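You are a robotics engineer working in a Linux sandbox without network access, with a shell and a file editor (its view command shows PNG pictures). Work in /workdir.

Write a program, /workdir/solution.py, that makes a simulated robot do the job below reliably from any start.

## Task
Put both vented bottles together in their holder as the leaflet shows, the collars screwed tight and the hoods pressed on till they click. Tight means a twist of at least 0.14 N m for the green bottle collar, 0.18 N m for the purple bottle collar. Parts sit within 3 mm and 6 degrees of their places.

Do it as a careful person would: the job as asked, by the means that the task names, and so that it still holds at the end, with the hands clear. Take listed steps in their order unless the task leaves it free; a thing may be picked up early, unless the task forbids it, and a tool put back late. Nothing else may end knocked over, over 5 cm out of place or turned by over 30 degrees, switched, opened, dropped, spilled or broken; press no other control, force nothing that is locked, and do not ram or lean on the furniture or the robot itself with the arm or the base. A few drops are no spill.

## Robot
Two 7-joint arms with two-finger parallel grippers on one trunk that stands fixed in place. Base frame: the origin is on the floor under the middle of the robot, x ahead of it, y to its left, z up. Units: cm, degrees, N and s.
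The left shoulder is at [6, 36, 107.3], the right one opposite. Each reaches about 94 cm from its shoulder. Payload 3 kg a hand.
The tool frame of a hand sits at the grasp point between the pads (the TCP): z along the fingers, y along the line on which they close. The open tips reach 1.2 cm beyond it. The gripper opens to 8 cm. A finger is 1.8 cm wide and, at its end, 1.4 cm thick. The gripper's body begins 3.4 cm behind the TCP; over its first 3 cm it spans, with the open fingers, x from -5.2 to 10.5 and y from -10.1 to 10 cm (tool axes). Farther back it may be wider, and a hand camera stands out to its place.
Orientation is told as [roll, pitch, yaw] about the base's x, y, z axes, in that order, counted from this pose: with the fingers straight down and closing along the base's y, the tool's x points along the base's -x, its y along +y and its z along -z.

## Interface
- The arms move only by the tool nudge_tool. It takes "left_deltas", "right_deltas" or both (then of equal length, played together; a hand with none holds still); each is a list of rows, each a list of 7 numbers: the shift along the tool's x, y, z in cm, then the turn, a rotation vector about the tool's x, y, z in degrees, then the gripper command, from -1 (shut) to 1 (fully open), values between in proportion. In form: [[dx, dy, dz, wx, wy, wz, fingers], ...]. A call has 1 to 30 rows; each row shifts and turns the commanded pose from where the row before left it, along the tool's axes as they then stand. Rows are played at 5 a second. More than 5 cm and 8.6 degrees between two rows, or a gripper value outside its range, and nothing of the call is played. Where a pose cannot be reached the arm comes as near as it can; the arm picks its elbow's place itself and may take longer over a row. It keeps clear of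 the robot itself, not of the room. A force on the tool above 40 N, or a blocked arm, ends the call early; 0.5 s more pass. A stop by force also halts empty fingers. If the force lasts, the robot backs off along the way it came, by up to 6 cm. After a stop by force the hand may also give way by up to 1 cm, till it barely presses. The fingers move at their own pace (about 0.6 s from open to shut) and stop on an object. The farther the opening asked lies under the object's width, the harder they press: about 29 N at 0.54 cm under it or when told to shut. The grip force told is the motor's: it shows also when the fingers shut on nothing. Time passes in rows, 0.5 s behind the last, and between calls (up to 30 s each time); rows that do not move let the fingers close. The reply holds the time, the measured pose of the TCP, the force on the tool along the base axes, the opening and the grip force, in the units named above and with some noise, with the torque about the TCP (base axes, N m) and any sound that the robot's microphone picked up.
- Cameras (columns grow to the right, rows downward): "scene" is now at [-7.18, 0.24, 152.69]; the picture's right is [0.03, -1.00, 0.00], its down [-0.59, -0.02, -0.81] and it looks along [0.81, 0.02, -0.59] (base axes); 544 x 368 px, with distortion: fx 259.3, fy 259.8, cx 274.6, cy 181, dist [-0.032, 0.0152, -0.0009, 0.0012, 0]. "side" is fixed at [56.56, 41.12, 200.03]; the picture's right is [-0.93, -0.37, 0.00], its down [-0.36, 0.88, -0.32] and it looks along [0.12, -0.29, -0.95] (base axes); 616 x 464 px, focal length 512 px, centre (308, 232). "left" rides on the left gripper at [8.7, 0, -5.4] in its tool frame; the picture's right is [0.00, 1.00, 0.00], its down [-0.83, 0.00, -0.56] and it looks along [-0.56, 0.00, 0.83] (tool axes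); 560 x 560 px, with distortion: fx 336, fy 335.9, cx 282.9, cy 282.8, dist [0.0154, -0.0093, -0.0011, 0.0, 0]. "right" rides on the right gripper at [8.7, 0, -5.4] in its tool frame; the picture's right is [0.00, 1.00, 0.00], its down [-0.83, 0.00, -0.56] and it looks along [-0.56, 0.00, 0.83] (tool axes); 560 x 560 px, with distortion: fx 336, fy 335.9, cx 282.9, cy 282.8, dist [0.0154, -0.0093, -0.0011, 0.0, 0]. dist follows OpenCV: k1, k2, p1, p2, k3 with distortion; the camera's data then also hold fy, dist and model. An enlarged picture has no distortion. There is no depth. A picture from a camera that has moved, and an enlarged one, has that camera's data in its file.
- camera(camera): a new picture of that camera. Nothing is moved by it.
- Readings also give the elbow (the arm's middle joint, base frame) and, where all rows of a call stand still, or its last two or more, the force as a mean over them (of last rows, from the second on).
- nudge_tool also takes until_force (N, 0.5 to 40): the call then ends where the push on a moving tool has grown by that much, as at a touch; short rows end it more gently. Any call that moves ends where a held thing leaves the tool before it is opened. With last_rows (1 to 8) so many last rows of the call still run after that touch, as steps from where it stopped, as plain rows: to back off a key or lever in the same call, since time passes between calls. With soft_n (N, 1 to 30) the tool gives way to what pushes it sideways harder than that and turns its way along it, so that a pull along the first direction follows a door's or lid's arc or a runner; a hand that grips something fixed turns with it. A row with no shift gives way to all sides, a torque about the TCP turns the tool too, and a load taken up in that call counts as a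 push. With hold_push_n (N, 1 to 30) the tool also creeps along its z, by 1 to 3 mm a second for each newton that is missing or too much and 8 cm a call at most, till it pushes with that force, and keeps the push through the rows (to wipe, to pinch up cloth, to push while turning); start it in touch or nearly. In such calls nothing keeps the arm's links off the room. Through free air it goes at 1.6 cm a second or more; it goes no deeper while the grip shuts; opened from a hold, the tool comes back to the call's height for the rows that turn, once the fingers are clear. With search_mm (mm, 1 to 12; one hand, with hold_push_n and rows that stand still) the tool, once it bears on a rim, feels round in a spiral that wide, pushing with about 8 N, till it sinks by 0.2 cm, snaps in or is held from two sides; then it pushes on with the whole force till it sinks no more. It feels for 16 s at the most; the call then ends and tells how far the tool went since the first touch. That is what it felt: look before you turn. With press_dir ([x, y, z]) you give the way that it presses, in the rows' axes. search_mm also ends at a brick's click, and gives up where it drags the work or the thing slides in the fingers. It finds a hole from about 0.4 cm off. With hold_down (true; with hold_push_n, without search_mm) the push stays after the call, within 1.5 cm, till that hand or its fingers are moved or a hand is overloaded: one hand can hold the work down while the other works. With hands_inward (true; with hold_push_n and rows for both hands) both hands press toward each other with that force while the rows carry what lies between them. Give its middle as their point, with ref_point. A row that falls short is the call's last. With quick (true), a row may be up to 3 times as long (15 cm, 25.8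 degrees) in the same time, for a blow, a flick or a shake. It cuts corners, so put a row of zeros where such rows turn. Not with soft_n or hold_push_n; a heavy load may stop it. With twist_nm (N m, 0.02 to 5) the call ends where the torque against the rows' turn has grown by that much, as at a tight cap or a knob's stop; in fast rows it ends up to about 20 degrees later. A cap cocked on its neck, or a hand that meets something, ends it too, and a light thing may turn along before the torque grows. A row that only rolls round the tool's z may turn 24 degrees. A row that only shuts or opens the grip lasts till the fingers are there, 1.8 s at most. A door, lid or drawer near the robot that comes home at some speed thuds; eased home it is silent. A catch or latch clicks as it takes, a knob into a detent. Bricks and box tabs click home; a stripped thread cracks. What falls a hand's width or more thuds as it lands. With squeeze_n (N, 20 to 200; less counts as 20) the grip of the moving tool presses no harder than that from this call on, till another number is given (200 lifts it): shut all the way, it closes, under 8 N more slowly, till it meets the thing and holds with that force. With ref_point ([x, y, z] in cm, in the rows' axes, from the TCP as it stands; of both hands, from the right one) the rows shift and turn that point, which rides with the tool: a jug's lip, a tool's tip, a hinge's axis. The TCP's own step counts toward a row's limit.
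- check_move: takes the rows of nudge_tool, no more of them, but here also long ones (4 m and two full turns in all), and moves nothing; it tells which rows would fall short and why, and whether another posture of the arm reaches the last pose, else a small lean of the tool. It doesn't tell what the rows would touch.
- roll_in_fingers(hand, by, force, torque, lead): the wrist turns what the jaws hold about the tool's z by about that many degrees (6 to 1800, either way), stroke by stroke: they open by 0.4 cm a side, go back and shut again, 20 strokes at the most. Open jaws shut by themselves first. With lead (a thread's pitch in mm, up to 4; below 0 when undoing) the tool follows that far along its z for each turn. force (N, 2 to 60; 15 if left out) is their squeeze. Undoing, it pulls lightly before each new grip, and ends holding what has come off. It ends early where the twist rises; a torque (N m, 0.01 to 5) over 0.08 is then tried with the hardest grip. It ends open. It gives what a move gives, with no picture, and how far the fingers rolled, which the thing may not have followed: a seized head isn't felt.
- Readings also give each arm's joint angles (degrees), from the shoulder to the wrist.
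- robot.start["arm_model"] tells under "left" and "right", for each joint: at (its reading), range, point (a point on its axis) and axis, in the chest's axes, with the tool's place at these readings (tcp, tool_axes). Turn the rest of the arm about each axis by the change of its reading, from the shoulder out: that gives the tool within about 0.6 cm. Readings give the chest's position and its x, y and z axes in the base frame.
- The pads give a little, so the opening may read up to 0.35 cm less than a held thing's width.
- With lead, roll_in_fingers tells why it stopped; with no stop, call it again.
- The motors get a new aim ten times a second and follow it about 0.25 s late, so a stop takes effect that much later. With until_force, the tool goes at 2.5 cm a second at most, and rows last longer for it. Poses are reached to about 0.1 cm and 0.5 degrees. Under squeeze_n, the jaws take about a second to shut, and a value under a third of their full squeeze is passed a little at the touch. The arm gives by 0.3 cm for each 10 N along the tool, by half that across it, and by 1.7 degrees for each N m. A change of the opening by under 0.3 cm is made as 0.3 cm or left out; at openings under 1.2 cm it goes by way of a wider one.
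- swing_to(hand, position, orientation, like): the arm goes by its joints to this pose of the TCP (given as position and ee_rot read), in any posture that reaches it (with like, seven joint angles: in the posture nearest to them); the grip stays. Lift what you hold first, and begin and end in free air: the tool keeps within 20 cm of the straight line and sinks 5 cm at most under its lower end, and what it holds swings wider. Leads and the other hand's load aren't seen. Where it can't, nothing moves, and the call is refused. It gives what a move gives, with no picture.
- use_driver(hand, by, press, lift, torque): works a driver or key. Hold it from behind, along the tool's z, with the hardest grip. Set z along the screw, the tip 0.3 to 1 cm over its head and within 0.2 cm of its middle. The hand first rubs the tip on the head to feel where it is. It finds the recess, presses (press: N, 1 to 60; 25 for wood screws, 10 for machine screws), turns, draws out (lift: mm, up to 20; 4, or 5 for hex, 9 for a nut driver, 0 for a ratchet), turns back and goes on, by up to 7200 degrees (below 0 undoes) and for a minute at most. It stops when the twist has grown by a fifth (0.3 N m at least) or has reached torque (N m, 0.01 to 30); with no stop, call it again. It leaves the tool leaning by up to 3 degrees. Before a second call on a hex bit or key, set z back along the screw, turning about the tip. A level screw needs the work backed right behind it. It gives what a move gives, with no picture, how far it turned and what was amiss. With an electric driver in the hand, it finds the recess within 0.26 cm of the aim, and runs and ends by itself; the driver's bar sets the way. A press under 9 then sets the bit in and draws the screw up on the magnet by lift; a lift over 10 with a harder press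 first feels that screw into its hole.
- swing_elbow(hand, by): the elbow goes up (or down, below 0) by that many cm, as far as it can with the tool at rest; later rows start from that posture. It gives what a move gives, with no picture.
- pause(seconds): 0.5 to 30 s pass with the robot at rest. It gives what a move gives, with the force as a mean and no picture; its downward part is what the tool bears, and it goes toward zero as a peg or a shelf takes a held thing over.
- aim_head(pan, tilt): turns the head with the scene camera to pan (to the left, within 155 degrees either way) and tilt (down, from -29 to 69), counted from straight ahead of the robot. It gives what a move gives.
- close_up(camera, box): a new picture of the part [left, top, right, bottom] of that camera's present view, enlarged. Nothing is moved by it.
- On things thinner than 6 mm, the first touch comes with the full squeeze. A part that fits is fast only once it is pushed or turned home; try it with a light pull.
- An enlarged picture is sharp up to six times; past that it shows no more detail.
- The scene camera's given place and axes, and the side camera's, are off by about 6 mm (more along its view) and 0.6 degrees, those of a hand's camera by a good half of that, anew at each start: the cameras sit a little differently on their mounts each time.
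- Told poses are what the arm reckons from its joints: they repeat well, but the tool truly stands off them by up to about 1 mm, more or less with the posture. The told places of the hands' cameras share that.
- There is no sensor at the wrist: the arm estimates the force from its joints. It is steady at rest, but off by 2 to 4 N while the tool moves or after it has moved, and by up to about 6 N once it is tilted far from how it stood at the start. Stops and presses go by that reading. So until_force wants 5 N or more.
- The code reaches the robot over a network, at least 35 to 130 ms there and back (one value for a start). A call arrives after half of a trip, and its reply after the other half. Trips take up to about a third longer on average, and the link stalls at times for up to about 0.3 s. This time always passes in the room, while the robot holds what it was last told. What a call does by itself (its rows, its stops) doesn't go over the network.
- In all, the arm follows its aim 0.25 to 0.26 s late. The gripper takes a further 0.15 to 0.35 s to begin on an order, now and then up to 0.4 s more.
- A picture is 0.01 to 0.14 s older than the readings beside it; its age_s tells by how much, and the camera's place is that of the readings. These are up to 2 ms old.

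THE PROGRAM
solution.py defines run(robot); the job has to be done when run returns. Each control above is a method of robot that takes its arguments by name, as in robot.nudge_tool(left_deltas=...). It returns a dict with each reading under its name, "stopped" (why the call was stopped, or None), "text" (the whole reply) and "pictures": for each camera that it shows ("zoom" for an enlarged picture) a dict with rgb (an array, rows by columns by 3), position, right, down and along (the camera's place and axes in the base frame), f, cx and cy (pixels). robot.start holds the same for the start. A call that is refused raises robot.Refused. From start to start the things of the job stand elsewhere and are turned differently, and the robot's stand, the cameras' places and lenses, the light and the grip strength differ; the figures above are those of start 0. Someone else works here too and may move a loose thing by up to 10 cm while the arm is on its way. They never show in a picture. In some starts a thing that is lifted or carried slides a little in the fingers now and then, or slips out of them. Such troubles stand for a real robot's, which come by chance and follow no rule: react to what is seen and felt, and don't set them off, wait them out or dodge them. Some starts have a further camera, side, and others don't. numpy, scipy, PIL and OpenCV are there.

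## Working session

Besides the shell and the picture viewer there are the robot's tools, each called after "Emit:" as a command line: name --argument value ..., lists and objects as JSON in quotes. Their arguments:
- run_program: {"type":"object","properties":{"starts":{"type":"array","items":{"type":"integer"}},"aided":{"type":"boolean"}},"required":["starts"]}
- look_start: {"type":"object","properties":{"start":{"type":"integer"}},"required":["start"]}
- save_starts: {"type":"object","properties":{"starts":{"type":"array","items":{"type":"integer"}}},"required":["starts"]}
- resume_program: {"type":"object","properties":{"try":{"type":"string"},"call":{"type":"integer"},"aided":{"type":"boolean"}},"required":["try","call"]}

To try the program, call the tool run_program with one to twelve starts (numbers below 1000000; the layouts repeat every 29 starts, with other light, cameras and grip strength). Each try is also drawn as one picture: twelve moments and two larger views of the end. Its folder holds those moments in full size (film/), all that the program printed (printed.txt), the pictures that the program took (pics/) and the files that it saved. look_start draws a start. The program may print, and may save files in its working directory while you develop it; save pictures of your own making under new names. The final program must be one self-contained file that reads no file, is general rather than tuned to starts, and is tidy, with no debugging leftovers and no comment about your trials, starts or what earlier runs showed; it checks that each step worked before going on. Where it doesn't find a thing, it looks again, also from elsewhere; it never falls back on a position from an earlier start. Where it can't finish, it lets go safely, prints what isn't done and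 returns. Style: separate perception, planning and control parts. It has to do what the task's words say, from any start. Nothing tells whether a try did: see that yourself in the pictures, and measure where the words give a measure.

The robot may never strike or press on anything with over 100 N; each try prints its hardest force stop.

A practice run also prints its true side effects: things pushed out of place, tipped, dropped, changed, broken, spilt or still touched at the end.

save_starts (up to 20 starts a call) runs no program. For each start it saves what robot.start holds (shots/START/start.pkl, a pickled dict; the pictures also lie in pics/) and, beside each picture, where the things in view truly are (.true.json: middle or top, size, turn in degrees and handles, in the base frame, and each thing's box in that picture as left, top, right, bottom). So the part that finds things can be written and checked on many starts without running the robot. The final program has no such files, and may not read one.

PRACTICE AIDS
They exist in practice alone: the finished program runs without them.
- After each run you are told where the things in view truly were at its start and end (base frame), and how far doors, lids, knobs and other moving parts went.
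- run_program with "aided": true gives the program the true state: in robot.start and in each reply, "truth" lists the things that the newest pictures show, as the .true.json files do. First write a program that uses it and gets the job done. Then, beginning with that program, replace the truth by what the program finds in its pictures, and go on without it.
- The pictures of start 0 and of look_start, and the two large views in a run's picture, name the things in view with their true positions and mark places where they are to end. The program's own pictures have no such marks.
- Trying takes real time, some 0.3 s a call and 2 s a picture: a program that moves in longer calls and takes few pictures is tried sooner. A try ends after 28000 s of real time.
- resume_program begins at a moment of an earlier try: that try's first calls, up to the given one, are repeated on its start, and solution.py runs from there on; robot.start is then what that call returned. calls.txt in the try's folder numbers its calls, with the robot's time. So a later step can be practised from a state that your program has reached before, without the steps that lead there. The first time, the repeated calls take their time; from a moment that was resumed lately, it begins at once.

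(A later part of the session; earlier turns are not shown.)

View /tmp/s21_end.png

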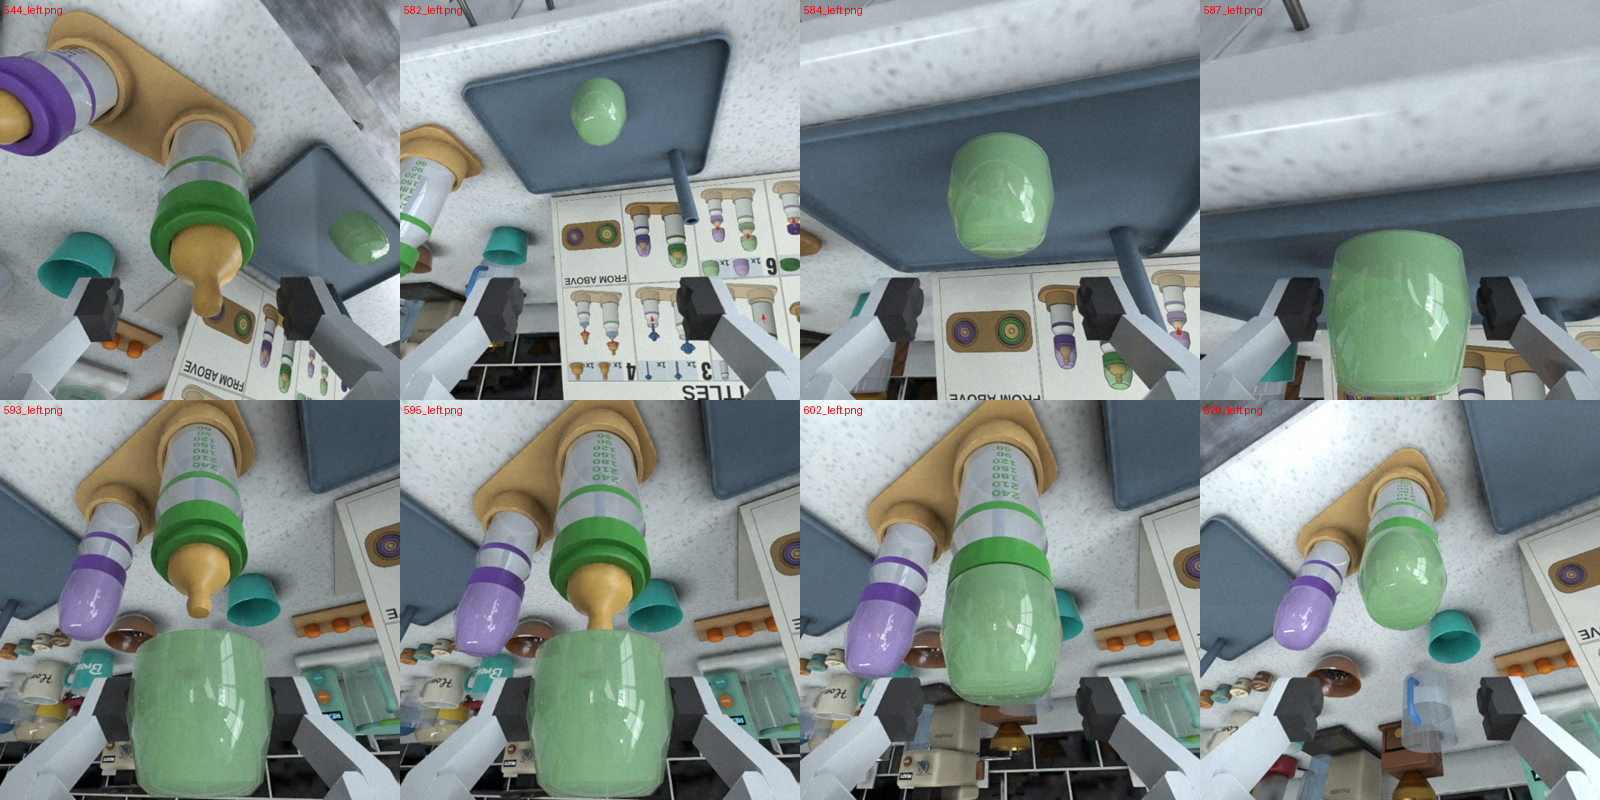

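```bash
cd /workdir; wc -l src/*.py; sed -n 1,420p src/e_act.py
```

```text
   52 src/a_head.py
  365 src/b_model.py
  614 src/c_see.py
  423 src/d_plan.py
  605 src/e_act.py
 2059 total
# ----------------------------------------------------------------------------
# Control
# ----------------------------------------------------------------------------

MOST_TRIES = 8
LONGEST_THREAD = 900

# Grip forces for carrying each part, and for turning and steadying.
SQUEEZE = {"bottle": 25, "vent": 25, "teat": 20, "collar": 60, "hood": 25}
GENTLE, FIRM = 22, 40


def proves(twists, least, noise):
    """Whether the latest of these noisy readings show a twist of at least this much."""
    return any(np.mean(twists[-count:]) > least + noise / count ** 0.5 for count in range(1, len(twists) + 1))


class Link:
    """The robot's latest readings and the clicks that it has heard."""

    def __init__(self, robot):
        self.robot, self.readings, self.clicks = robot, robot.start, 0

    def nudge(self, **arguments):
        try:
            self.readings = self.robot.nudge_tool(**arguments)
        except self.robot.Refused as refusal:
            raise Trouble(f"a move was refused: {refusal}") from refusal
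        self.clicks += any(line.startswith("heard") and "snap" in line for line in self.readings["text"].splitlines())
        return self.readings


class Arm:
    """One arm with its gripper and camera."""

    def __init__(self, link, side):
        self.link, self.side = link, side
        self.sign = 1 if side == "left" else -1
        start = link.readings
        self.mount = Mount(start["pictures"][side])
        chest = np.array(start["chest axes"], float).T
        self.shoulder = np.array(start["chest position"]) + chest @ start["arm_model"][side]["point"][0]
        self.fingers = 1.0
        self.load = None
        self.working = self.calibrated = False

    def reading(self, name):
        return np.array(self.link.readings[f"{self.side}_{name}"], float)

    @property
    def pose(self):
        axes = Rotation.from_euler("xyz", self.reading("ee_rot"), degrees=True).as_matrix() @ FINGERS_DOWN
        return Body(None, self.reading("position"), axes)

    @property
    def opening(self):
        return float(self.reading("grip_width"))

    def play(self, rows, **options):
        """Plays rows of shift and turn with the fingers as they are; returns why it stopped, if it did."""
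        before = self.pose
        rows = [[*map(float, row), self.fingers] for row in rows]
        reply = self.link.nudge(**{f"{self.side}_deltas": rows}, **options)
        if self.load is not None:
            self.load.body = self.load.body.carried(before, self.pose)
        if "out of reach" in reply["text"]:
            raise Trouble("a pose was out of reach")
        return reply["stopped"]

    def can_follow(self, poses):
        """Whether the arm can go through the poses, with the other arm where it is."""
        rows = [[*map(float, row), self.fingers] for row in rows_along([self.pose, *poses])]
        return "fall short" not in self.link.robot.check_move(**{f"{self.side}_deltas": rows})["text"]

    def move(self, *poses, step=4.0, **options):
        """Goes through the poses in straight lines, leaning on the way as its reach asks; returns why it stopped."""
        way = [self.pose, *(in_reach(self.shoulder, pose) for pose in poses[:-1]), poses[-1]]
        rows = rows_along(stepped(way, step))
        for first in range(0, len(rows), 30):
            stopped = self.play(rows[first:first + 30], **options)
            if stopped:
                return stopped
        return None

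    def go(self, *poses, within=0.3, **options):
        """Goes through the poses and ends within this distance of the last."""
        goal = poses[-1]
        for _ in range(5):
            stopped = self.move(*poses, **options)
            self.check_load()
            if stopped and "held thing" not in stopped:
                raise Trouble(f"the {self.side} hand met something")
            now = self.pose
            askew = Rotation.from_matrix(now.axes.T @ goal.axes).magnitude()
            if max(np.linalg.norm(now.place - goal.place), 8 * askew) < within:
                return
            poses = [raised_to(goal, now.place[2]), goal] if stopped else [goal]
        if np.linalg.norm(now.place - goal.place) > within + 0.3:
            raise Trouble(f"the {self.side} hand does not get there")

    def rest(self):
        self.play(np.zeros((2, 6)))

    def holds(self, part):
        return self.reading("gripper_force") > 0.9 and 0.5 * part.width < self.opening < part.width + 0.4

    def check_load(self):
        part = self.load
        if part is not None and not self.holds(part):
            self.rest()
            if not self.holds(part):
                self.load = None
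                raise Trouble(f"the {part.name} slipped out of the fingers")

    def open_to(self, width, **options):
        self.fingers = float(np.clip(width / 4 - 1, -1, 1))
        self.play(np.zeros((1, 6)), **options)

    def turn(self, angle, sink=0.0, **options):
        """Turns clockwise about the upright through the pads while sinking; returns by how much it turned."""
        first, count = self.pose, int(angle / 5) + 1
        down = -UP @ first.axes / count
        self.play([[*(down * sink), *(down * angle)]] * count + [np.zeros(6)] * 2, ref_point=PAD.tolist(), **options)
        return bearing(heading(first)) - bearing(heading(self.pose))

    def twist(self, point):
        """The torque on the tool about the upright through a point."""
        lever = (self.pose.place - point) / 100
        return self.reading("ft_torque")[2] + np.cross(lever, self.reading("wrist_force"))[2]

    def look(self):
        picture = self.link.robot.camera(camera=self.side)["pictures"][self.side]
        return View(picture, self.mount, (self.pose, self.opening))


class Job:
    """Carries out the leaflet's steps."""

    def __init__(self, robot):
        self.world = World()
        self.planner = Planner(self.world)
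        self.link = Link(robot)
        self.arms = [Arm(self.link, "left"), Arm(self.link, "right")]
        self.holder_tries = 2

    # Getting about

    def travel_height(self, arm):
        """The tool's height at which it and its load pass over everything."""
        if arm.load is None:
            return self.world.top() + 2.8
        hangs = np.linalg.norm(arm.pose.place - arm.load.body.place)
        return self.world.top(arm.load.body) + 2.0 + max(hangs, 1.3)

    def way_over(self, arm, pose):
        """The way up and over everything to a pose, or to above it if it is low."""
        height = self.travel_height(arm)
        return unwound(arm, *(in_reach(arm.shoulder, raised_to(end, height)) for end in (arm.pose, pose)))

    def pass_over(self, arm, pose, **options):
        arm.go(*self.way_over(arm, pose), **options)

    def make_way(self, arm):
        for other in self.arms:
            if other is not arm and other.working:
                self.park(other)

    def travel(self, arm, pose, **options):
        """Passes over to a pose once the other arm has made way."""
        self.make_way(arm)
        arm.working = True
        self.pass_over(arm, pose, **options)

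    def best_followed(self, options, complaint):
        """Of options that begin with a merit, an arm and a pose, the best that the arm's joints can follow."""
        for _, arm, pose, *more in sorted(options, key=itemgetter(0), reverse=True)[:40]:
            self.make_way(arm)
            if arm.can_follow([*self.way_over(arm, pose), pose]):
                return arm, pose, *more
        raise Trouble(complaint)

    def park(self, arm):
        self.pass_over(arm, self.planner.resting_pose(arm), within=1.0)
        arm.working = False

    def look_from(self, arm, target, yaw, lean, distance):
        pose = self.planner.viewpoint(arm, np.array(target, float), yaw, lean, distance, self.travel_height(arm))
        self.travel(arm, pose, within=0.2)
        return arm.look()

    # Finding things

    def survey(self, arm):
        """Finds the things on one side, and how that hand's camera sits."""
        world = self.world
        for y in (24, 34, 14):
            views = [self.look_from(arm, (73, y * arm.sign, world.counter + 5), 0, 0, 34)]
            near = [part for part in world.find_loose(views) if part.body.place[1] * arm.sign > 0]
            marks = [part.body for part in near if part.kind in ("teat", "collar", "hood")]
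            if len(marks) > 1:
                break
        else:
            raise Trouble(f"too few parts show on the {arm.side}")
        middle = np.mean([body.place for body in marks], 0) + 4 * UP
        for yaw, lean in ((-55, 5), (-15, 28), (45, 15), (10, -12)):
            views.append(self.look_from(arm, middle, yaw * arm.sign, lean, 31))
        world.counter += calibrate(marks, views, world.bodies(*marks)).moved[-1]
        arm.calibrated = True
        for part in near:
            part.sureness = GOOD
        for part in world.find_loose(views):
            if part.kind == "vent" and part.body.place[1] * arm.sign > 0:
                world.find_rack(part.kit, views)
        world.find_holder(views)

    def sweep(self, near):
        """Yields pairs of views, taken near a body and then across the counter."""
        first = 0 if near is None else near.place[1]
        for y in (first, *sorted((-36, -12, 12, 36), key=lambda y: abs(y - first))):
            arm = max(self.arms, key=lambda arm: (arm.load is not None, abs(y) < 9 and arm.working, arm.sign * y))
            if arm.sign * y > -15:
                spot = (76, y, self.world.counter + 4)
                yield [self.look_from(arm, spot, yaw * arm.sign, lean, 32) for yaw, lean in ((15, 10), (-25, 5))]

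    def find_holder(self):
        """Looks for the holder; returns the views that show it."""
        world = self.world
        for views in self.sweep(world.holder):
            if world.holder is not None and world.see_holder(views[-1], SURE) or world.find_holder(views):
                return views
        raise Trouble("the holder is not to be found")

    def find_part(self, part):
        """Looks for a loose part till it is sure of it or has looked everywhere, and anew at the things round it."""
        world = self.world
        for views in self.sweep(part.kit.rack):
            world.find_rack(part.kit, views)
            world.find_loose(views)
            world.find_fallen(part, views)
            if part.body is not None and part.sureness > SURE:
                return
        if part.body is None:
            raise Trouble(f"the {part.name} is not to be found")

    def take_stock(self):
        """Sees again where the holder is, what tops each stack and whether the part at work is on one."""
        world = self.world
        at_work, views = world.next_part(), self.find_holder()
        for kit in world.kits:
            world.square_up(kit)
            for part in reversed(kit.parts):
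                if part.placed or part is at_work:
                    if any(world.see_seated(part, view, FAINT if part.placed else GOOD) for view in views):
                        break
                    part.mislay()

    # Taking and setting down

    def take(self, part):
        """Grips a part where it stands or lies and lifts it; returns the arm."""
        world, planner = self.world, self.planner
        arm, pose = (None, None) if part.body.toppled else planner.pick(self.arms, part)
        if arm is None:
            options = planner.odd_grips(self.arms, part)
            arm, pose, (part.hold, part.width) = self.best_followed(options, f"no hand can take the {part.name}")
        back = -0.4 * max(self.travel_height(arm) - pose.place[2] - 8, 0) * unit(-pose.axes[:, 0] * [1, 1, 0])
        arm.fingers = min((part.width + ROOM) / 4 - 1, 1)
        self.travel(arm, shifted(pose, back), within=0.2)
        over = part.body.hull()[:, 2].max() - part.body.at(part.hold)[2] + 2.5
        for lift in (over, 0.0, 0.0):
            old = part.body
            if not world.see_again(part, arm.look()):
                raise Trouble(f"the {part.name} has been moved")
            pose = planner.low_grip(part.body.at(part.hold), pose.axes)
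            if np.linalg.norm(part.body.middle - old.middle) > 0.5:
                raise Trouble(f"the {part.name} has shifted")
            if np.linalg.norm(arm.pose.place - pose.place) < 0.12:
                break
            goal = shifted(pose, lift * UP)
            arm.go(raised_to(goal, arm.pose.place[2]), goal, within=0.1, step=2.0, until_force=10)
        self.grip(arm, part)
        part.home, part.taken = part.body, arm.pose
        part.body = Body(part.held_shape, part.body.place, part.body.axes)
        arm.load = part
        arm.go(shifted(arm.pose, (part.clear + 0.8 if part.kind == "vent" else 2.0) * UP), step=1.5)
        return arm

    def grip(self, arm, part):
        arm.open_to(0, squeeze_n=SQUEEZE[part.kind])
        if not arm.holds(part):
            raise Trouble(f"the fingers did not shut on the {part.name}")

    def let_go(self, arm, part):
        arm.load = None
        arm.open_to(part.width + ROOM)
        part.body = part.body.reshaped(part.shape)

    def lower(self, arm, pose):
        """Goes straight down to a pose and a little past it till the load bears; returns how far short it ends."""
        for force in (6, 9):
            stopped = arm.move(shifted(pose, -0.25 * UP), step=0.3, until_force=force)
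            short = arm.pose.place[2] - pose.place[2]
            if not stopped or short < 0.3:
                break
        return short

    def set_in(self, arm, part):
        """Carries a held part over its place, lines it up by sight and sets it in."""
        world, planner = self.world, self.planner
        hover = (part.clear + 1.0) * UP
        pose, seen_from_afar = None, False
        for _ in range(7):
            if pose is None:
                pose, tried_at = planner.put(arm, part, world.seat(part), world.stack(part.kit)), None
                self.travel(arm, shifted(pose, hover), within=0.2)
            view = arm.look()
            if not world.see_held(part, view):
                raise Trouble(f"the {part.name} does not show in the hand")
            seen = world.see_seat(part, view)
            if part.needs_fastening and tried_at is not None:
                if not seen or np.linalg.norm(world.seat(part).place - tried_at) > 0.6:
                    # The part has caught on its bottle and lifted it.
                    self.lower(arm, pose)
                    world.square_up(part.kit)
                    return
            if not (seen or seen_from_afar):
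                seen_from_afar = any(world.see_seat(part, view) for view in self.find_holder())
                pose = None
                continue
            pose = planner.bring(arm.pose, part, world.seat(part), pose.axes)
            goal = shifted(pose, hover)
            if np.linalg.norm(arm.pose.place - goal.place) > 0.5:
                arm.go(raised_to(goal, arm.pose.place[2]), goal, within=0.1, step=2.0)
            elif self.seats(arm, part, pose):
                return
            else:
                tried_at = world.seat(part).place
                arm.go(goal, within=0.1, step=1.5)
        raise Trouble(f"the {part.name} does not go in")

    def seats(self, arm, part, pose):
        """Lowers a held part to the pose that seats it; tells whether it got there, if only by sliding."""
        near = shifted(pose, min(part.clear + 0.4, 3.3 if part.kind == "bottle" else 1.7) * UP)
        arm.go(raised_to(near, arm.pose.place[2]), within=0.1)
        short = np.inf if arm.move(near, step=1.0, until_force=8) else self.lower(arm, pose)
        return short < 0.4 or self.world.see_held(part, arm.look()) and self.world.sits(part)

    def check_seated(self, arm, part):
        """Backs off from a part that has been let go and sees that it sits in its place."""
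        arm.go(shifted(arm.pose, 3.0 * UP), within=0.2, step=2.0)
        if not (self.world.see_seated(part, arm.look()) and part.placed):
            raise Trouble(f"the {part.name} does not sit in its place")

    def place(self, part):
        """Takes a part, sets it in its place and sees that it sits there."""
        if part.body is None:
            self.find_part(part)
        part.turned = 0.0
        arm = self.take(part)
        if part.hold != part.grips[0][0] or not goes_straight_in(arm.pose, part.body):
            self.world.see_held(part, arm.look())
            options = self.planner.lay_downs(arm, part)
            _, pose = self.best_followed(options, f"there is no room to turn the {part.name} over")
            self.set_down(arm, shifted(pose, 0.2 * UP))
            raise Trouble(f"the {part.name} needs a new grip")
        clicks = self.link.clicks
        self.set_in(arm, part)
        self.let_go(arm, part)
        part.fastened = part.kind == "hood" and self.link.clicks > clicks
        self.check_seated(arm, part)

    def set_down(self, arm, pose):
        """Carries what a hand holds to a pose and lets it go there, or where it bears."""
        part = arm.load
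        self.travel(arm, shifted(pose, (part.clear + 1.5) * UP), within=0.1)
        arm.move(shifted(pose, 1.5 * UP), step=1.0, until_force=8)
        self.lower(arm, pose)
        self.let_go(arm, part)

    def put_back(self, arm):
        """Sets what a hand holds down where it came from."""
        part = arm.load
        pose = in_reach(arm.shoulder, self.planner.bring(arm.pose, part, part.home, part.taken.axes))
        self.set_down(arm, shifted(pose, -0.5 * UP))

    def draw_holder_near(self):
        """Moves the empty holder a few centimetres if it stands too far off for both hands to work on a bottle."""
        world = self.world
        goal = self.planner.holder_place(self.arms)
        if goal is world.holder:
            return
        arm, pose = self.planner.cup_grip(self.arms, goal)
        arm.fingers = (CUP_WIDTH + ROOM) / 4 - 1
        self.travel(arm, pose, within=0.2)
        for lift in (3.5, 0.0):
            old = world.holder
            if not world.see_holder(arm.look()) or np.linalg.norm(world.holder.place - old.place) > 0.5:
                raise Trouble("the holder has been moved")
            pose, goal = pose.carried(old, world.holder), goal.carried(old, world.holder)
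            over = shifted(pose, lift * UP)
            arm.go(raised_to(over, arm.pose.place[2]), over, within=0.1, step=2.0, until_force=10)
        arm.open_to(0, squeeze_n=FIRM)
        if abs(arm.opening - CUP_WIDTH) > 0.5:
            raise Trouble("the fingers did not shut on the holder")
        self.holder_tries = 0
        pose = arm.pose.carried(world.holder, goal)
        arm.go(shifted(arm.pose, 0.3 * UP), shifted(pose, 0.3 * UP), within=0.15, step=0.5, until_force=10)
        self.lower(arm, shifted(pose, 0.2 * UP))
        world.move_holder(goal)
        arm.open_to(CUP_WIDTH + ROOM)
        arm.go(shifted(pose, 5 * UP), step=2.0)
        if not world.see_holder(arm.look(), SURE):
            self.find_holder()

    # Screwing and pressing

    def press_home(self, hood):
        """Presses on a hood with the shut fingertips till it clicks."""
        arm, pose = self.planner.pressing(self.arms, hood)
        self.travel(arm, pose, within=0.2)
```

```bash
cd /workdir; sed -n 421,900p src/e_act.py
```

```text
        arm.open_to(0, squeeze_n=20)
        arm.go(shifted(pose, 0.5 * UP), within=0.1, step=1.5, until_force=10)
        clicks, idle = self.link.clicks, arm.reading("wrist_force")[2]
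        for _ in range(12):
            arm.play([[*(-0.25 * UP @ arm.pose.axes), 0, 0, 0]])
            if self.link.clicks > clicks or arm.reading("wrist_force")[2] - idle > 31:
                break
        hood.fastened = self.link.clicks > clicks
        arm.go(shifted(pose, 1.0 * UP), step=1.0)
        arm.open_to(hood.width + ROOM)
        self.check_seated(arm, hood)
        if not hood.fastened:
            hood.placed = False
            raise Trouble(f"the {hood.name} has not clicked")

    def centre_on(self, arm, collar, axes, lift):
        """Lines up the open hand by sight with a collar on its bottle, this high above the grip."""
        for _ in range(2):
            if not self.world.see_collar(collar, arm.look()):
                raise Trouble(f"the {collar.name} is not where it was")
            goal = tool_at(collar.kit.turning_point() + lift * UP, axes)
            if np.linalg.norm(arm.pose.place - goal.place) > 0.1:
                arm.go(raised_to(goal, arm.pose.place[2]), goal, within=0.1, step=1.5, until_force=10)

    def set_back(self, arm, height):
        """Lowers a raised bottle till the tool is at this height, feeling for the cup if it lands on the rim."""
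        for _ in range(3):
            if self.lower(arm, shifted(arm.pose, (height - arm.pose.place[2]) * UP)) < 1.0:
                return
            arm.play(np.zeros((2, 6)), hold_push_n=8, search_mm=8, press_dir=(-UP @ arm.pose.axes).tolist())

    @contextmanager
    def raising(self, plan, collar):
        """The turning hand holds a bottle raised by its collar; afterwards it sets it down and opens."""
        arm = plan.turner
        lowest = arm.pose.place[2]
        try:
            if plan.lift:
                self.grip(arm, collar)
                arm.go(shifted(arm.pose, plan.lift * UP), within=0.1, step=1.0)
            yield
        finally:
            if plan.lift and arm.holds(collar):
                self.set_back(arm, lowest)
            arm.open_to(collar.width + ROOM)

    @contextmanager
    def steadying(self, plan, bottle):
        """The steadying hand comes in from the front and holds a bottle; afterwards it leaves the same way."""
        arm, held = plan.steady, beside(bottle.body, plan.held.place[2], plan.held.axes)
        wide = 2 * (bottle.shape.radius + ROOM)
        ways = list(self.planner.ways_in(arm, held, wide))
        way = next((way for way in ways if arm.can_follow([*way, held])), None)
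        if way is None:
            raise Trouble(f"the {arm.side} hand finds no way to the {bottle.name}")
        try:
            arm.fingers = wide / 4 - 1
            arm.go(*way, within=0.2)
            arm.go(held, within=0.1, step=1.5, until_force=8)
            arm.open_to(0, squeeze_n=FIRM)
            if abs(arm.opening - 2 * bottle.shape.radius) > 0.6:
                raise Trouble(f"the fingers did not shut on the {bottle.name}")
            yield
        finally:
            arm.open_to(wide)
            exits = [way_back(other, arm.pose, held) for other in (way, *ways)]
            arm.go(*next(filter(arm.can_follow, exits), exits[0]), within=1.0, step=3.0)

    @staticmethod
    def twist(plan, collar):
        """The twist on a collar: the mean of what both hands feel."""
        point = collar.kit.turning_point()
        return (plan.turner.twist(point) - plan.steady.twist(point)) / 2

    def run_up(self, plan, collar, idle):
        """Turns a gripped collar in small steps; returns after how many degrees it felt tight, if it did."""
        twists, noise = [], 0.35 if collar.turned < LONGEST_THREAD else 0.15
        for angle in range(2, plan.angle + 1, 2):
            collar.turned += plan.turner.turn(2)
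            twists.append(self.twist(plan, collar) - idle)
            if proves(twists, collar.kit.tight, noise) and collar.turned > THREAD:
                return angle
            if twists[-1] > 0.6:
                break
        return None

    def wind_down(self, plan, collar):
        """Turns a collar down its thread, quickly at first, till it proves tight in three fresh grips running."""
        arm, start = plan.turner, plan.turner.pose
        idle, proofs, most = [], 0, max(collar.turned, LONGEST_THREAD) + 150
        while proofs < 3:
            if collar.turned > most:
                raise Trouble(f"the {collar.name} does not get tight")
            arm.open_to(collar.width + ROOM)
            arm.go(start, within=0.15, step=2.0)
            idle.append(self.twist(plan, collar))
            to_run = THREAD - 15 - collar.turned
            arm.open_to(0, squeeze_n=GENTLE if to_run > 5 else FIRM)
            if abs(arm.opening - collar.width) > 0.5:
                raise Trouble(f"the fingers did not shut on the {collar.name}")
            if to_run > 5:
                collar.turned += arm.turn(min(plan.angle, to_run), sink=0.15, twist_nm=0.45)
            elif (angle := self.run_up(plan, collar, np.median(idle))) is None:
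                proofs = 0
            else:
                proofs = proofs + 1 if angle < 15 else 1

    def screw(self, collar):
        """Screws a collar tight with one hand while the other holds its bottle."""
        kit = collar.kit
        self.world.square_up(kit)
        plan = self.planner.screwing(self.arms, collar, kit.tried)
        kit.tried.append(plan)
        arm = plan.turner
        arm.fingers = (collar.width + ROOM) / 4 - 1
        self.travel(arm, tool_at(kit.turning_point(), plan.axes), within=0.2)
        self.centre_on(arm, collar, plan.axes, 2.2)
        self.centre_on(arm, collar, plan.axes, 0.0)
        with self.raising(plan, collar), self.steadying(plan, kit.bottle):
            self.wind_down(plan, collar)
            collar.fastened = True
        self.check_seated(arm, collar)

    # The whole job

    def free(self, arm):
        """Empties a hand and raises it."""
        if arm.load is not None:
            self.put_back(arm)
        elif arm.reading("gripper_force") > 0.9 and arm.opening > 0.5:
            arm.open_to(arm.opening + ROOM)
        self.pass_over(arm, arm.pose)

    def go_on(self, upset):
        """Does the steps that are left; after an upset it first frees the hands and takes stock."""
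        for arm in self.arms:
            if arm.working:
                self.free(arm)
        for arm in self.arms:
            if not arm.calibrated:
                self.survey(arm)
        if upset or self.world.holder is None:
            self.take_stock()
        if self.holder_tries:
            self.holder_tries -= 1
            self.draw_holder_near()
            self.holder_tries = 0
        while part := self.world.next_part():
            if not part.placed:
                self.place(part)
            elif part.kind == "collar":
                self.screw(part)
            else:
                self.press_home(part)

    def work(self):
        """Goes on till all is done or one part has given too much trouble."""
        troubles = Counter()
        while max(troubles.values(), default=0) < MOST_TRIES:
            try:
                return self.go_on(upset=bool(troubles))
            except Trouble as trouble:
                print("Trouble:", trouble)
                troubles[self.world.next_part()] += 1

    def stand_back(self):
        """Lets go of anything still held, once that rests on something, and clears the hands away."""
        for arm in sorted(self.arms, key=lambda arm: not arm.working):
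            with suppress(Trouble):
                self.free(arm)
            with suppress(Trouble):
                if arm.load is not None:
                    self.lower(arm, shifted(arm.pose, (self.world.counter + 1.5 - arm.pose.place[2]) * UP))
                    self.let_go(arm, arm.load)
                self.park(arm)


def run(robot):
    job = Job(robot)
    try:
        job.work()
    finally:
        job.stand_back()
    undone = [part.name for part in job.world.parts if not part.done]
    print("Not done: " + ", ".join(undone) if undone else "Both bottles are together.")
```

```bash
cd /workdir; cat dev/tail.py; cat dev/mk.sh
```

```text
# ---- development harness ----
import pickle, time, traceback
np.set_printoptions(precision=2, suppress=True, linewidth=170)
TRUE_NAMES = {'green bottle': 'tall vented bottle', 'green vent': 'wide vent tube', 'green teat': 'wide latex teat', 'green collar': 'green bottle collar', 'green hood': 'green teat hood',
              'purple bottle': 'short vented bottle', 'purple vent': 'narrow vent tube', 'purple teat': 'narrow latex teat', 'purple collar': 'purple bottle collar', 'purple hood': 'purple teat hood'}
DEV = dict(truth={}, n=0, log=open('trace.txt', 'w'), pics=0, job=None, states={})
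def trace(*a): print(*a, file=DEV['log'], flush=True)
class Spy:
    def __init__(s, robot): s.r = robot; s.start = robot.start; s.Refused = robot.Refused; s.note(robot.start)
    def note(s, r):
        job = DEV['job']; held = [TRUE_NAMES[a.load.name] for a in job.arms if a.load] if job else []
        for t in r.get('truth') or []:
            old = DEV['truth'].get(t['name']); DEV['truth'][t['name']] = t
            if old and 'tilt' in t and t['name'] != 'carrot chunk' and t['name'] not in held + DEV.get('held', []) and (np.linalg.norm(np.subtract(old['centre'], t['centre'])) > 0.9 or abs(old.get('tilt', 0)-t['tilt']) > 8):
                print('   TRUTH %d %s %s -> %s tilt %g yaw %g->%g' % (DEV['n'], t['name'], old['centre'], t['centre'], t['tilt'], old.get('yaw', 0), t.get('yaw', 0)))
        if r.get('truth'): DEV['held'] = held
    def __getattr__(s, name):
        def call(**k):
            DEV['n'] += 1
            r = getattr(s.r, name)(**k); s.note(r)
            if name == 'nudge_tool':
                h = 'left' if 'left_deltas' in k else 'right'
                notes = [l[:140] for l in r['text'].split('\n') if l and not l.startswith(('left_', 'right_', 'time_s', 'chest', 'head', 'left joints', 'right joints', 'stopped', 'stops so far'))]
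                trace(DEV['n'], h[0], len(k[h+'_deltas']), {a: b for a, b in k.items() if a[-6:] != 'deltas' and a not in ('press_dir', 'ref_point')} or '', r[h+'_position'], np.round(r[h+'_ee_rot']), 'F', r[h+'_wrist_force'], 'Tz', r[h+'_ft_torque'][2], 'w', r[h+'_grip_width'], r[h+'_gripper_force'], 'j', *[int(x) for x in r[h+'_joint angles']], 'STOP '+r['stopped'][:90] if r['stopped'] else '', *notes)
            else: trace(DEV['n'], name, r['text'][:150] if name == 'check_move' else k)
            return r
        return call
def true_err(name, body):
    t = DEV['truth'].get(TRUE_NAMES.get(name, name))
    if t is None or body is None: return ''
    hgt = max(t['size']) if 'vent' in name or 'bottle' in name[-6:] else t['size'][2]
    return 'err %s tilt %.1f/%g' % (body.at(body.shape.height/2) - t['centre'], body.tilt, t['tilt'])
_best_fit = best_fit
_refit = refit
def refit(*a, **k):
    b, q = _refit(*a, **k); DEV['q'] = q; return b, q
def best_fit(guesses, views, *a, **k):
    b, q = _best_fit(guesses, views, *a, **k); DEV['q'] = q; return b, q
def spy_on(cls, name, show):
    f = getattr(cls, name)
    def g(*a, **k):
        t = time.process_time(); r = f(*a, **k); trace('    ', name, show(r, *a), 'q %.2f' % DEV.get('q', 0), '%.1fs' % (time.process_time()-t)); return r
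    setattr(cls, name, g)
for n in ('see_again', 'see_held'): spy_on(World, n, lambda r, w, p, *a: '%s %s %s' % (p.name, r, true_err(p.name, p.body)))
spy_on(World, 'see_collar', lambda r, w, p, *a: '%s %s %s' % (r, true_err(p.name, p.body), yaws(p)))
spy_on(World, 'see_stack', lambda r, w, k, *a: '%s %s' % (r, true_err(k.bottle.name, k.bottle.body)))
for n in ('see_holder', 'find_holder'): spy_on(World, n, lambda r, w, *a: '%s %s' % (r, true_err('twin bottle holder', w.holder)))
spy_on(World, 'find_standing', lambda r, w, p, *a: '%s %.2f %s' % (p.name, r[1], true_err(p.name, r[0]) if r[1] > 0.3 else ''))
def yaws(p):
    T = DEV['truth']; return 'yaw %g bottle %g z %s' % (T[TRUE_NAMES[p.name]]['yaw'], T[TRUE_NAMES[p.kit.bottle.name]]['yaw'], T[TRUE_NAMES[p.name]]['foot_top_z'][0]) if TRUE_NAMES[p.name] in T else ''
spy_on(World, 'see_seated', lambda r, w, p, *a: '%s %s %s %s' % (p.name, r, true_err(p.name, p.body), yaws(p)))
spy_on(Job, 'lower', lambda r, *a: 'short %.2f' % r)
def seated(r, w, p):
    seat = w.seat(p); return '%s %s %s tilt %.1f' % (p.name, r, (p.body.middle - seat.middle) @ seat.axes, angle_between(p.body.axis, seat.axis))
spy_on(World, 'sits', seated)
_screwing, _proves = Planner.screwing, proves
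def screwing(*a):
    plan = _screwing(*a); print('plan', plan.steady.side, '%.0f' % bearing(heading(plan.held)), 'turn %.0f lean %.0f' % (bearing(heading(Body(None, UP, plan.axes))), angle_between(plan.axes[:, 2], -UP)), plan.angle, plan.lift); return plan
Planner.screwing = screwing
def proves(twists, *a):
    print('   twist %d %.2f' % (DEV['job'].world.next_part().turned, twists[-1])); return _proves(twists, *a)
_look = Arm.look
def look(self):
    v = _look(self); job = DEV['job']; DEV['pics'] += 1
    DEV['states'][DEV['n']] = dict(side=self.side, rgb=cv2.imencode('.png', v.rgb)[1], cam=dict(position=v.told_place, right=v.told_axes[:,0], down=v.told_axes[:,1], along=v.told_axes[:,2], f=v.focal[0], fy=v.focal[1], cx=v.centre[0]+PIXEL_ORIGIN, cy=v.centre[1]+PIXEL_ORIGIN, dist=v.dist),
        hand=(v.hand[0].place, v.hand[0].axes, v.hand[1]), truth=dict(DEV['truth']), state=snapshot(job))
    return v
Arm.look = look
def snapshot(job):
    w = job.world; f = lambda b: None if b is None else (b.place.copy(), b.axes.copy())
    return dict(counter=w.counter, holder=f(w.holder), racks=[f(k.rack) for k in w.kits], parts=[(f(p.body), p.placed, p.body is not None and p.body.shape is not p.shape, p.turned, p.fastened) for p in w.parts],
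                arms=[(a.mount.offset.copy(), a.mount.white.copy(), a.fingers, a.load and w.parts.index(a.load)) for a in job.arms])
_init = Job.__init__
def init(self, robot): _init(self, robot); DEV['job'] = self
Job.__init__ = init
_print = print
def print(*a, **k):
    if 'file' not in k: _print('#', *a, file=DEV['log'], flush=True)
    if 'file' in k or not str(a[0]).startswith('  '): _print(*a, **k)
_run = run
def run(robot):
    t = time.time()
    try: _run(Spy(robot))
    finally:
        pickle.dump(DEV['states'], open('looks.pkl', 'wb')); _print('calls', DEV['n'], 'pics', DEV['pics'], 'real %.0f cpu %.0f' % (time.time()-t, time.process_time()))
#!/bin/bash
cd /workdir; cat src/[a-e]_*.py > solution.py
[ "$1" = final ] || cat dev/tail.py $@ >> solution.py
python -m py_compile solution.py && wc -l solution.py
```

```bash
cd /workdir; cp solution.py dev/final_064.py; rm -rf dev/src_064; cp -r src dev/src_064; dev/mk.sh
```

```text
2146 solution.py
```

Emit:
run_program --starts '[21,22,25]' --aided true

```text
start 21: the program ran to its end; ended at 795 s after 561 calls; force stops 0; side effects: none; picture: runs/065_start21/film.png
truly, at the start (base frame, cm): twin bottle holder middle [72.0, 1.2, 92.8], turned -81.0 degrees; tall vented bottle middle [75.3, 28.0, 98.1], turned -89.0 degrees; wide vent tube middle [75.6, 36.0, 98.1], turned -179.0 degrees; wide latex teat middle [67.9, 19.8, 93.4], turned -179.0 degrees; short vented bottle middle [77.6, -24.4, 96.6], turned -81.0 degrees; narrow vent tube middle [79.4, -32.2, 96.6], turned -171.0 degrees; narrow latex teat middle [69.0, -17.7, 93.4], turned -171.0 degrees; green bottle collar middle [75.4, 19.5, 92.5], turned -179.0 degrees; green teat hood middle [67.3, 27.8, 93.6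], turned -179.0 degrees; purple bottle collar middle [76.3, -16.0, 92.5], turned -171.0 degrees; purple teat hood middle [69.7, -25.7, 93.6], turned -171.0 degrees; short bottle rack middle [73.6, -24.6, 94.7], turned -81.0 degrees; tall bottle rack middle [71.3, 27.4, 96.2], turned -89.0 degrees; dark coffee pod middle [91.0, -34.0, 92.3], turned -90.0 degrees; mild coffee pod middle [91.0, -39.5, 92.3], turned -90.0 degrees
truly, at the end (base frame, cm): twin bottle holder middle [72.3, 1.0, 92.8], turned -79.0 degrees; tall vented bottle middle [71.3, 6.2, 98.5], turned -95.0 degrees; wide vent tube middle [71.3, 6.2, 101.0], turned 157.0 degrees; short vented bottle middle [73.2, -4.1, 97.0], turned -75.0 degrees; narrow vent tube middle [73.2, -4.1, 99.5], turned -154.0 degrees; narrow latex teat middle [73.2, -4.1, 104.5], turned -149.0 degrees; green bottle collar middle [71.3, 6.2, 105.3], turned -12.0 degrees; green teat hood middle [71.3, 6.2, 108.0], turned 166.0 degrees; purple bottle collar middle [73.2, -4.1, 102.2], turned 56.0 degrees; purple teat hood middle [73.2, -4.1, 105.0], turned -146.0 degrees; tall bottle rack middle [71.3, 27.3, 96.2], turned -89.0 degrees; short bottle rack middle [73.6, -24.6, 94.7], turned -81.0 degrees
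plan left 25 turn 50 lean 0 15 0.0
plan right 10 turn 45 lean 0 75 0.0
Both bottles are together.
calls 561 pics 88 real 1769 cpu 45

start 22: the program ran to its end; ended at 1006 s after 646 calls; force stops 0; side effects: none; picture: runs/065_start22/film.png
truly, at the start (base frame, cm): twin bottle holder middle [74.6, 5.8, 92.8], turned -92.0 degrees; tall vented bottle middle [75.8, 30.4, 98.1], turned -91.0 degrees; wide vent tube middle [76.5, 38.4, 98.1], turned 179.0 degrees; wide latex teat middle [68.2, 22.6, 93.4], turned 179.0 degrees; short vented bottle middle [76.4, -21.4, 96.6], turned -87.0 degrees; narrow vent tube middle [77.3, -29.4, 96.6], turned -177.0 degrees; narrow latex teat middle [68.4, -13.8, 93.4], turned -177.0 degrees; green bottle collar middle [75.6, 21.9, 92.5], turned 179.0 degrees; green teat hood middle [67.8, 30.6, 93.6], turned 179.0 degrees; purple bottle collar middle [75.9, -12.9, 92.5], turned -177.0 degrees; purple teat hood middle [68.4, -21.9, 93.6], turned -177.0 degrees; tall bottle rack middle [71.8, 30.0, 96.2], turned -91.0 degrees; bottle leaflet middle [91.5, 38.5, 104.3], turned -90.0 degrees; short bottle rack middle [72.3, -21.1, 94.7], turned -87.0 degrees
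truly, at the end (base frame, cm): twin bottle holder middle [75.0, 5.8, 92.8], turned -102.0 degrees; tall vented bottle middle [76.0, 10.8, 98.5], turned -107.0 degrees; wide vent tube middle [76.0, 10.7, 101.0], turned 157.0 degrees; wide latex teat middle [76.0, 10.7, 107.5], turned 141.0 degrees; short vented bottle middle [73.9, 0.8, 97.0], turned -75.0 degrees; narrow vent tube middle [73.9, 0.8, 99.5], turned -159.0 degrees; narrow latex teat middle [73.8, 0.8, 104.5], turned 165.0 degrees; green bottle collar middle [76.0, 10.8, 105.2], turned -109.0 degrees; green teat hood middle [76.0, 10.8, 108.0], turned 164.0 degrees; purple bottle collar middle [73.9, 0.8, 102.2], turned 48.0 degrees; purple teat hood middle [73.9, 0.8, 105.0], turned -162.0 degrees; tall bottle rack middle [71.8, 30.0, 96.2], turned -91.0 degrees; short bottle rack middle [72.3, -21.1, 94.7], turned -87.0 degrees
plan right 35 turn 60 lean 0 45 0.0
Trouble: a pose was out of reach
plan right 25 turn 50 lean 0 30 0.0
Trouble: the right hand met something
plan right 15 turn 40 lean 0 20 0.0
Trouble: the right hand met something
plan left 25 turn 50 lean 0 30 0.0
plan right -15 turn 20 lean 3 70 0.0
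Both bottles are together.
calls 646 pics 109 real 2240 cpu 65

start 25: the program ran to its end; ended at 724 s after 424 calls; force stops 0; side effects: none; picture: runs/065_start25/film.png
truly, at the start (base frame, cm): twin bottle holder middle [76.6, -0.8, 92.8], turned -111.0 degrees; tall vented bottle middle [74.9, 28.6, 98.1], turned -90.0 degrees; wide vent tube middle [75.4, 36.6, 98.1], turned 180.0 degrees; wide latex teat middle [67.4, 20.6, 93.4], turned 180.0 degrees; short vented bottle middle [78.8, -27.5, 96.6], turned -86.0 degrees; narrow vent tube middle [79.8, -35.5, 96.6], turned -176.0 degrees; narrow latex teat middle [70.7, -20.1, 93.4], turned -176.0 degrees; green bottle collar middle [74.9, 20.1, 92.5], turned 180.0 degrees; green teat hood middle [66.9, 28.6, 93.6], turned 180.0 degrees; purple bottle collar middle [78.1, -19.1, 92.5], turned -176.0 degrees; purple teat hood middle [70.8, -28.1, 93.6], turned -176.0 degrees; tall bottle rack middle [70.9, 28.1, 96.2], turned -90.0 degrees; short bottle rack middle [74.7, -27.3, 94.7], turned -86.0 degrees
truly, at the end (base frame, cm): twin bottle holder middle [76.6, -0.8, 92.8], turned -111.0 degrees; tall vented bottle middle [78.4, 4.1, 98.5], turned -125.0 degrees; wide vent tube middle [78.5, 4.1, 101.0], turned 155.0 degrees; wide latex teat middle [78.6, 4.0, 107.5], turned 140.0 degrees; short vented bottle middle [74.7, -5.5, 97.0], turned -70.0 degrees; narrow vent tube middle [74.7, -5.4, 99.5], turned -156.0 degrees; narrow latex teat middle [74.7, -5.5, 104.5], turned -160.0 degrees; green bottle collar middle [74.9, 20.1, 92.5], turned 180.0 degrees; green teat hood middle [66.9, 28.6, 93.6], turned 180.0 degrees; purple bottle collar middle [74.7, -5.5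, 102.2], turned -77.0 degrees; purple teat hood middle [70.8, -28.1, 93.6], turned -176.0 degrees; tall bottle rack middle [70.9, 28.1, 96.2], turned -90.0 degrees; short bottle rack middle [74.7, -27.3, 94.7], turned -86.0 degrees
plan left 25 turn 50 lean 0 35 0.0
Trouble: the green collar has been moved
Trouble: the green collar has been moved
Trouble: the green collar has been moved
Trouble: the green collar has been moved
Trouble: the green collar has been moved
Trouble: the green collar has been moved
Trouble: the green collar has been moved
Trouble: the green collar has been moved
Not done: purple hood, green collar, green hood
calls 424 pics 109 real 1236 cpu 92
```

```bash
cd /workdir; ls runs/065_start25; grep -n "Trouble" runs/065_start25/trace.txt; n=$(grep -n "Trouble" runs/065_start25/trace.txt | head -1 | cut -d: -f1); sed -n "$((n-12)),$((n+45))p" runs/065_start25/trace.txt | cut -c1-230
```

```text
calls.txt
film
film.png
looks.pkl
pics
printed.txt
solution.py
trace.txt
483:# Trouble: the green collar has been moved
516:# Trouble: the green collar has been moved
550:# Trouble: the green collar has been moved
583:# Trouble: the green collar has been moved
617:# Trouble: the green collar has been moved
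651:# Trouble: the green collar has been moved
686:# Trouble: the green collar has been moved
720:# Trouble: the green collar has been moved
     see_seated purple collar True err [ 0.02 -0.05 -0.01] tilt 0.2/0 yaw -77 bottle -70 z 101.1 q 0.76 0.1s
302 r 13  [47.94, -38.05, 117.85] [  0. -15.  -0.] F [-0.1, 0.8, -0.8] Tz 0.15 w 5.52 0.1 j -26 -36 19 139 16 61 -15 
303 l 10  [71.79, 17.12, 112.41] [  0. -35.  45.] F [0.2, -1.3, -2.5] Tz 0.44 w 6.48 0.1 j -35 53 89 92 -87 95 100 
304 l 1  [71.73, 16.88, 112.37] [ -0. -35.  45.] F [-0.3, -2.1, -2.5] Tz 0.38 w 6.48 0.0 j -35 52 90 92 -87 94 100 
305 camera {'camera': 'left'}
     see_again green collar True err [ 0.04 -0.11  0.04] tilt 0.3/0 q 0.84 0.0s
306 l 11 {'until_force': 10} [74.79, 19.84, 96.36] [ -0. -35.  45.] F [0.2, -3.0, -2.3] Tz 0.61 w 6.48 0.1 j -35 62 78 97 -98 84 106 
307 camera {'camera': 'left'}
     see_again green collar True err [0.09 0.01 0.04] tilt 0.2/0 q 0.55 0.2s
308 l 3 {'until_force': 10} [74.9, 19.91, 93.53] [  0. -35.  45.] F [0.0, -3.4, -1.6] Tz 0.76 w 6.48 0.1 j -34 63 75 97 -99 82 107 
309 camera {'camera': 'left'}
     see_again green collar False err [0.09 0.01 0.04] tilt 0.2/0 q 0.38 0.1s
# Trouble: the green collar has been moved
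310 l 6  [74.82, 19.95, 112.48] [  0. -35.  45.] F [0.2, -2.0, -2.8] Tz 0.51 w 6.48 0.0 j -35 54 87 88 -88 93 95 
311 l 8  [63.82, -4.15, 114.16] [ -0. -10.  15.] F [1.6, -0.5, -1.5] Tz 0.44 w 6.48 0.0 j -11 60 93 73 -72 99 78 
312 camera {'camera': 'left'}
313 l 7  [65.94, 3.87, 115.24] [ -0.  -5. -25.] F [1.7, -0.8, -0.5] Tz 0.25 w 6.48 0.1 j -23 64 100 77 -69 100 34 
314 camera {'camera': 'left'}
     see_holder True err [-0.01  0.07  0.03] tilt 0.0/0 q 0.64 0.1s
     see_stack True err [ 0.09 -0.06  0.04] tilt 0.6/0 q 0.69 0.0s
     sits purple collar True [ 0.13  0.01 -0.07] tilt 0.5 q 0.83 0.0s
     see_seated purple collar True err [ 0.17 -0.03 -0.08] tilt 0.2/0 yaw -77 bottle -70 z 101.1 q 0.83 0.1s
     see_stack True err [ 0.24  0.11 -0.09] tilt 0.5/0 q 0.78 0.0s
     see_seated green collar False err [0.09 0.01 0.04] tilt 0.2/0 yaw 180 bottle -125 z 91.4 q 0.00 0.1s
     see_stack True err [0.09 0.03 0.09] tilt 0.7/0 q 0.75 0.0s
     see_seated green collar False err [0.09 0.01 0.04] tilt 0.2/0 yaw 180 bottle -125 z 91.4 q 0.00 0.1s
     see_stack True err [ 0.26  0.11 -0.08] tilt 0.8/0 q 0.78 0.0s
     sits green teat True [ 0.06 -0.15  0.08] tilt 0.3 q 0.70 0.0s
     see_seated green teat True err [-0.01  0.04  0.  ] tilt 0.6/0 yaw 140 bottle -125 z 105.5 q 0.70 0.1s
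315 l 7  [63.67, 24.76, 114.34] [  0. -10.  15.] F [-0.2, -1.5, -1.3] Tz 0.35 w 6.48 0.1 j -59 66 110 105 -71 98 66 
316 camera {'camera': 'left'}
317 l 7  [66.02, 32.81, 115.21] [ -0.  -5. -25.] F [-0.4, -1.2, 0.6] Tz 0.44 w 6.48 0.0 j -60 73 112 96 -70 105 17 
318 camera {'camera': 'left'}
     find_standing purple hood 0.16  q 0.06 0.2s
     find_standing green collar 0.69 err [ 0.06  0.07 -0.01] tilt 0.0/0 q 0.07 0.2s
     find_standing green hood 0.67 err [-0.01  0.04  0.05] tilt 0.0/0 q 0.00 0.1s
319 l 11  [71.92, 17.05, 112.39] [ -0. -35.  46.] F [0.0, -1.2, -2.0] Tz 0.35 w 6.48 0.0 j -35 56 92 92 -91 98 100 
320 camera {'camera': 'left'}
     see_again green collar True err [ 0.04 -0.15  0.07] tilt 0.2/0 q 0.84 0.1s
321 l 11 {'until_force': 10} [74.74, 19.81, 96.36] [  0. -35.  45.] F [-0.3, -2.5, -1.9] Tz 0.36 w 6.48 0.0 j -36 66 81 97 -101 87 105 
322 camera {'camera': 'left'}
     see_again green collar True err [ 0.07 -0.02  0.02] tilt 0.2/0 q 0.55 0.2s
323 l 3 {'until_force': 10} [74.82, 19.96, 93.51] [  0. -35.  45.] F [0.1, -2.4, -0.2] Tz 0.51 w 6.48 0.1 j -35 68 79 97 -103 86 107 
324 camera {'camera': 'left'}
     see_again green collar False err [ 0.07 -0.02  0.02] tilt 0.2/0 q 0.37 0.1s
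# Trouble: the green collar has been moved
325 l 6  [74.68, 19.88, 112.35] [ -0. -35.  45.] F [2.2, -2.0, -1.9] Tz 0.69 w 6.48 0.1 j -36 58 91 89 -93 96 96 
326 l 8  [63.74, -3.9, 114.19] [  0. -10.  15.] F [-0.2, -2.5, -1.4] Tz 0.27 w 6.48 0.1 j -11 64 97 73 -76 102 79 
327 camera {'camera': 'left'}
328 l 7  [65.99, 4.04, 115.21] [ -0.  -5. -25.] F [-0.1, 0.1, -0.6] Tz 0.31 w 6.48 0.0 j -22 68 104 77 -74 103 34 
329 camera {'camera': 'left'}
     see_holder True err [-0.06 -0.03  0.04] tilt 0.0/0 q 0.66 0.1s
     see_stack True err [0.15 0.01 0.05] tilt 0.6/0 q 0.68 0.0s
     sits purple collar True [ 0.12  0.01 -0.07] tilt 0.9 q 0.85 0.0s
     see_seated purple collar True err [ 0.22  0.04 -0.08] tilt 0.5/0 yaw -77 bottle -70 z 101.1 q 0.85 0.1s
     see_stack True err [ 0.2   0.15 -0.02] tilt 0.5/0 q 0.77 0.0s
     see_seated green collar False err [ 0.07 -0.02  0.02] tilt 0.2/0 yaw 180 bottle -125 z 91.4 q 0.00 0.1s
     see_stack True err [ 0.05 -0.06  0.1 ] tilt 0.4/0 q 0.76 0.0s
```

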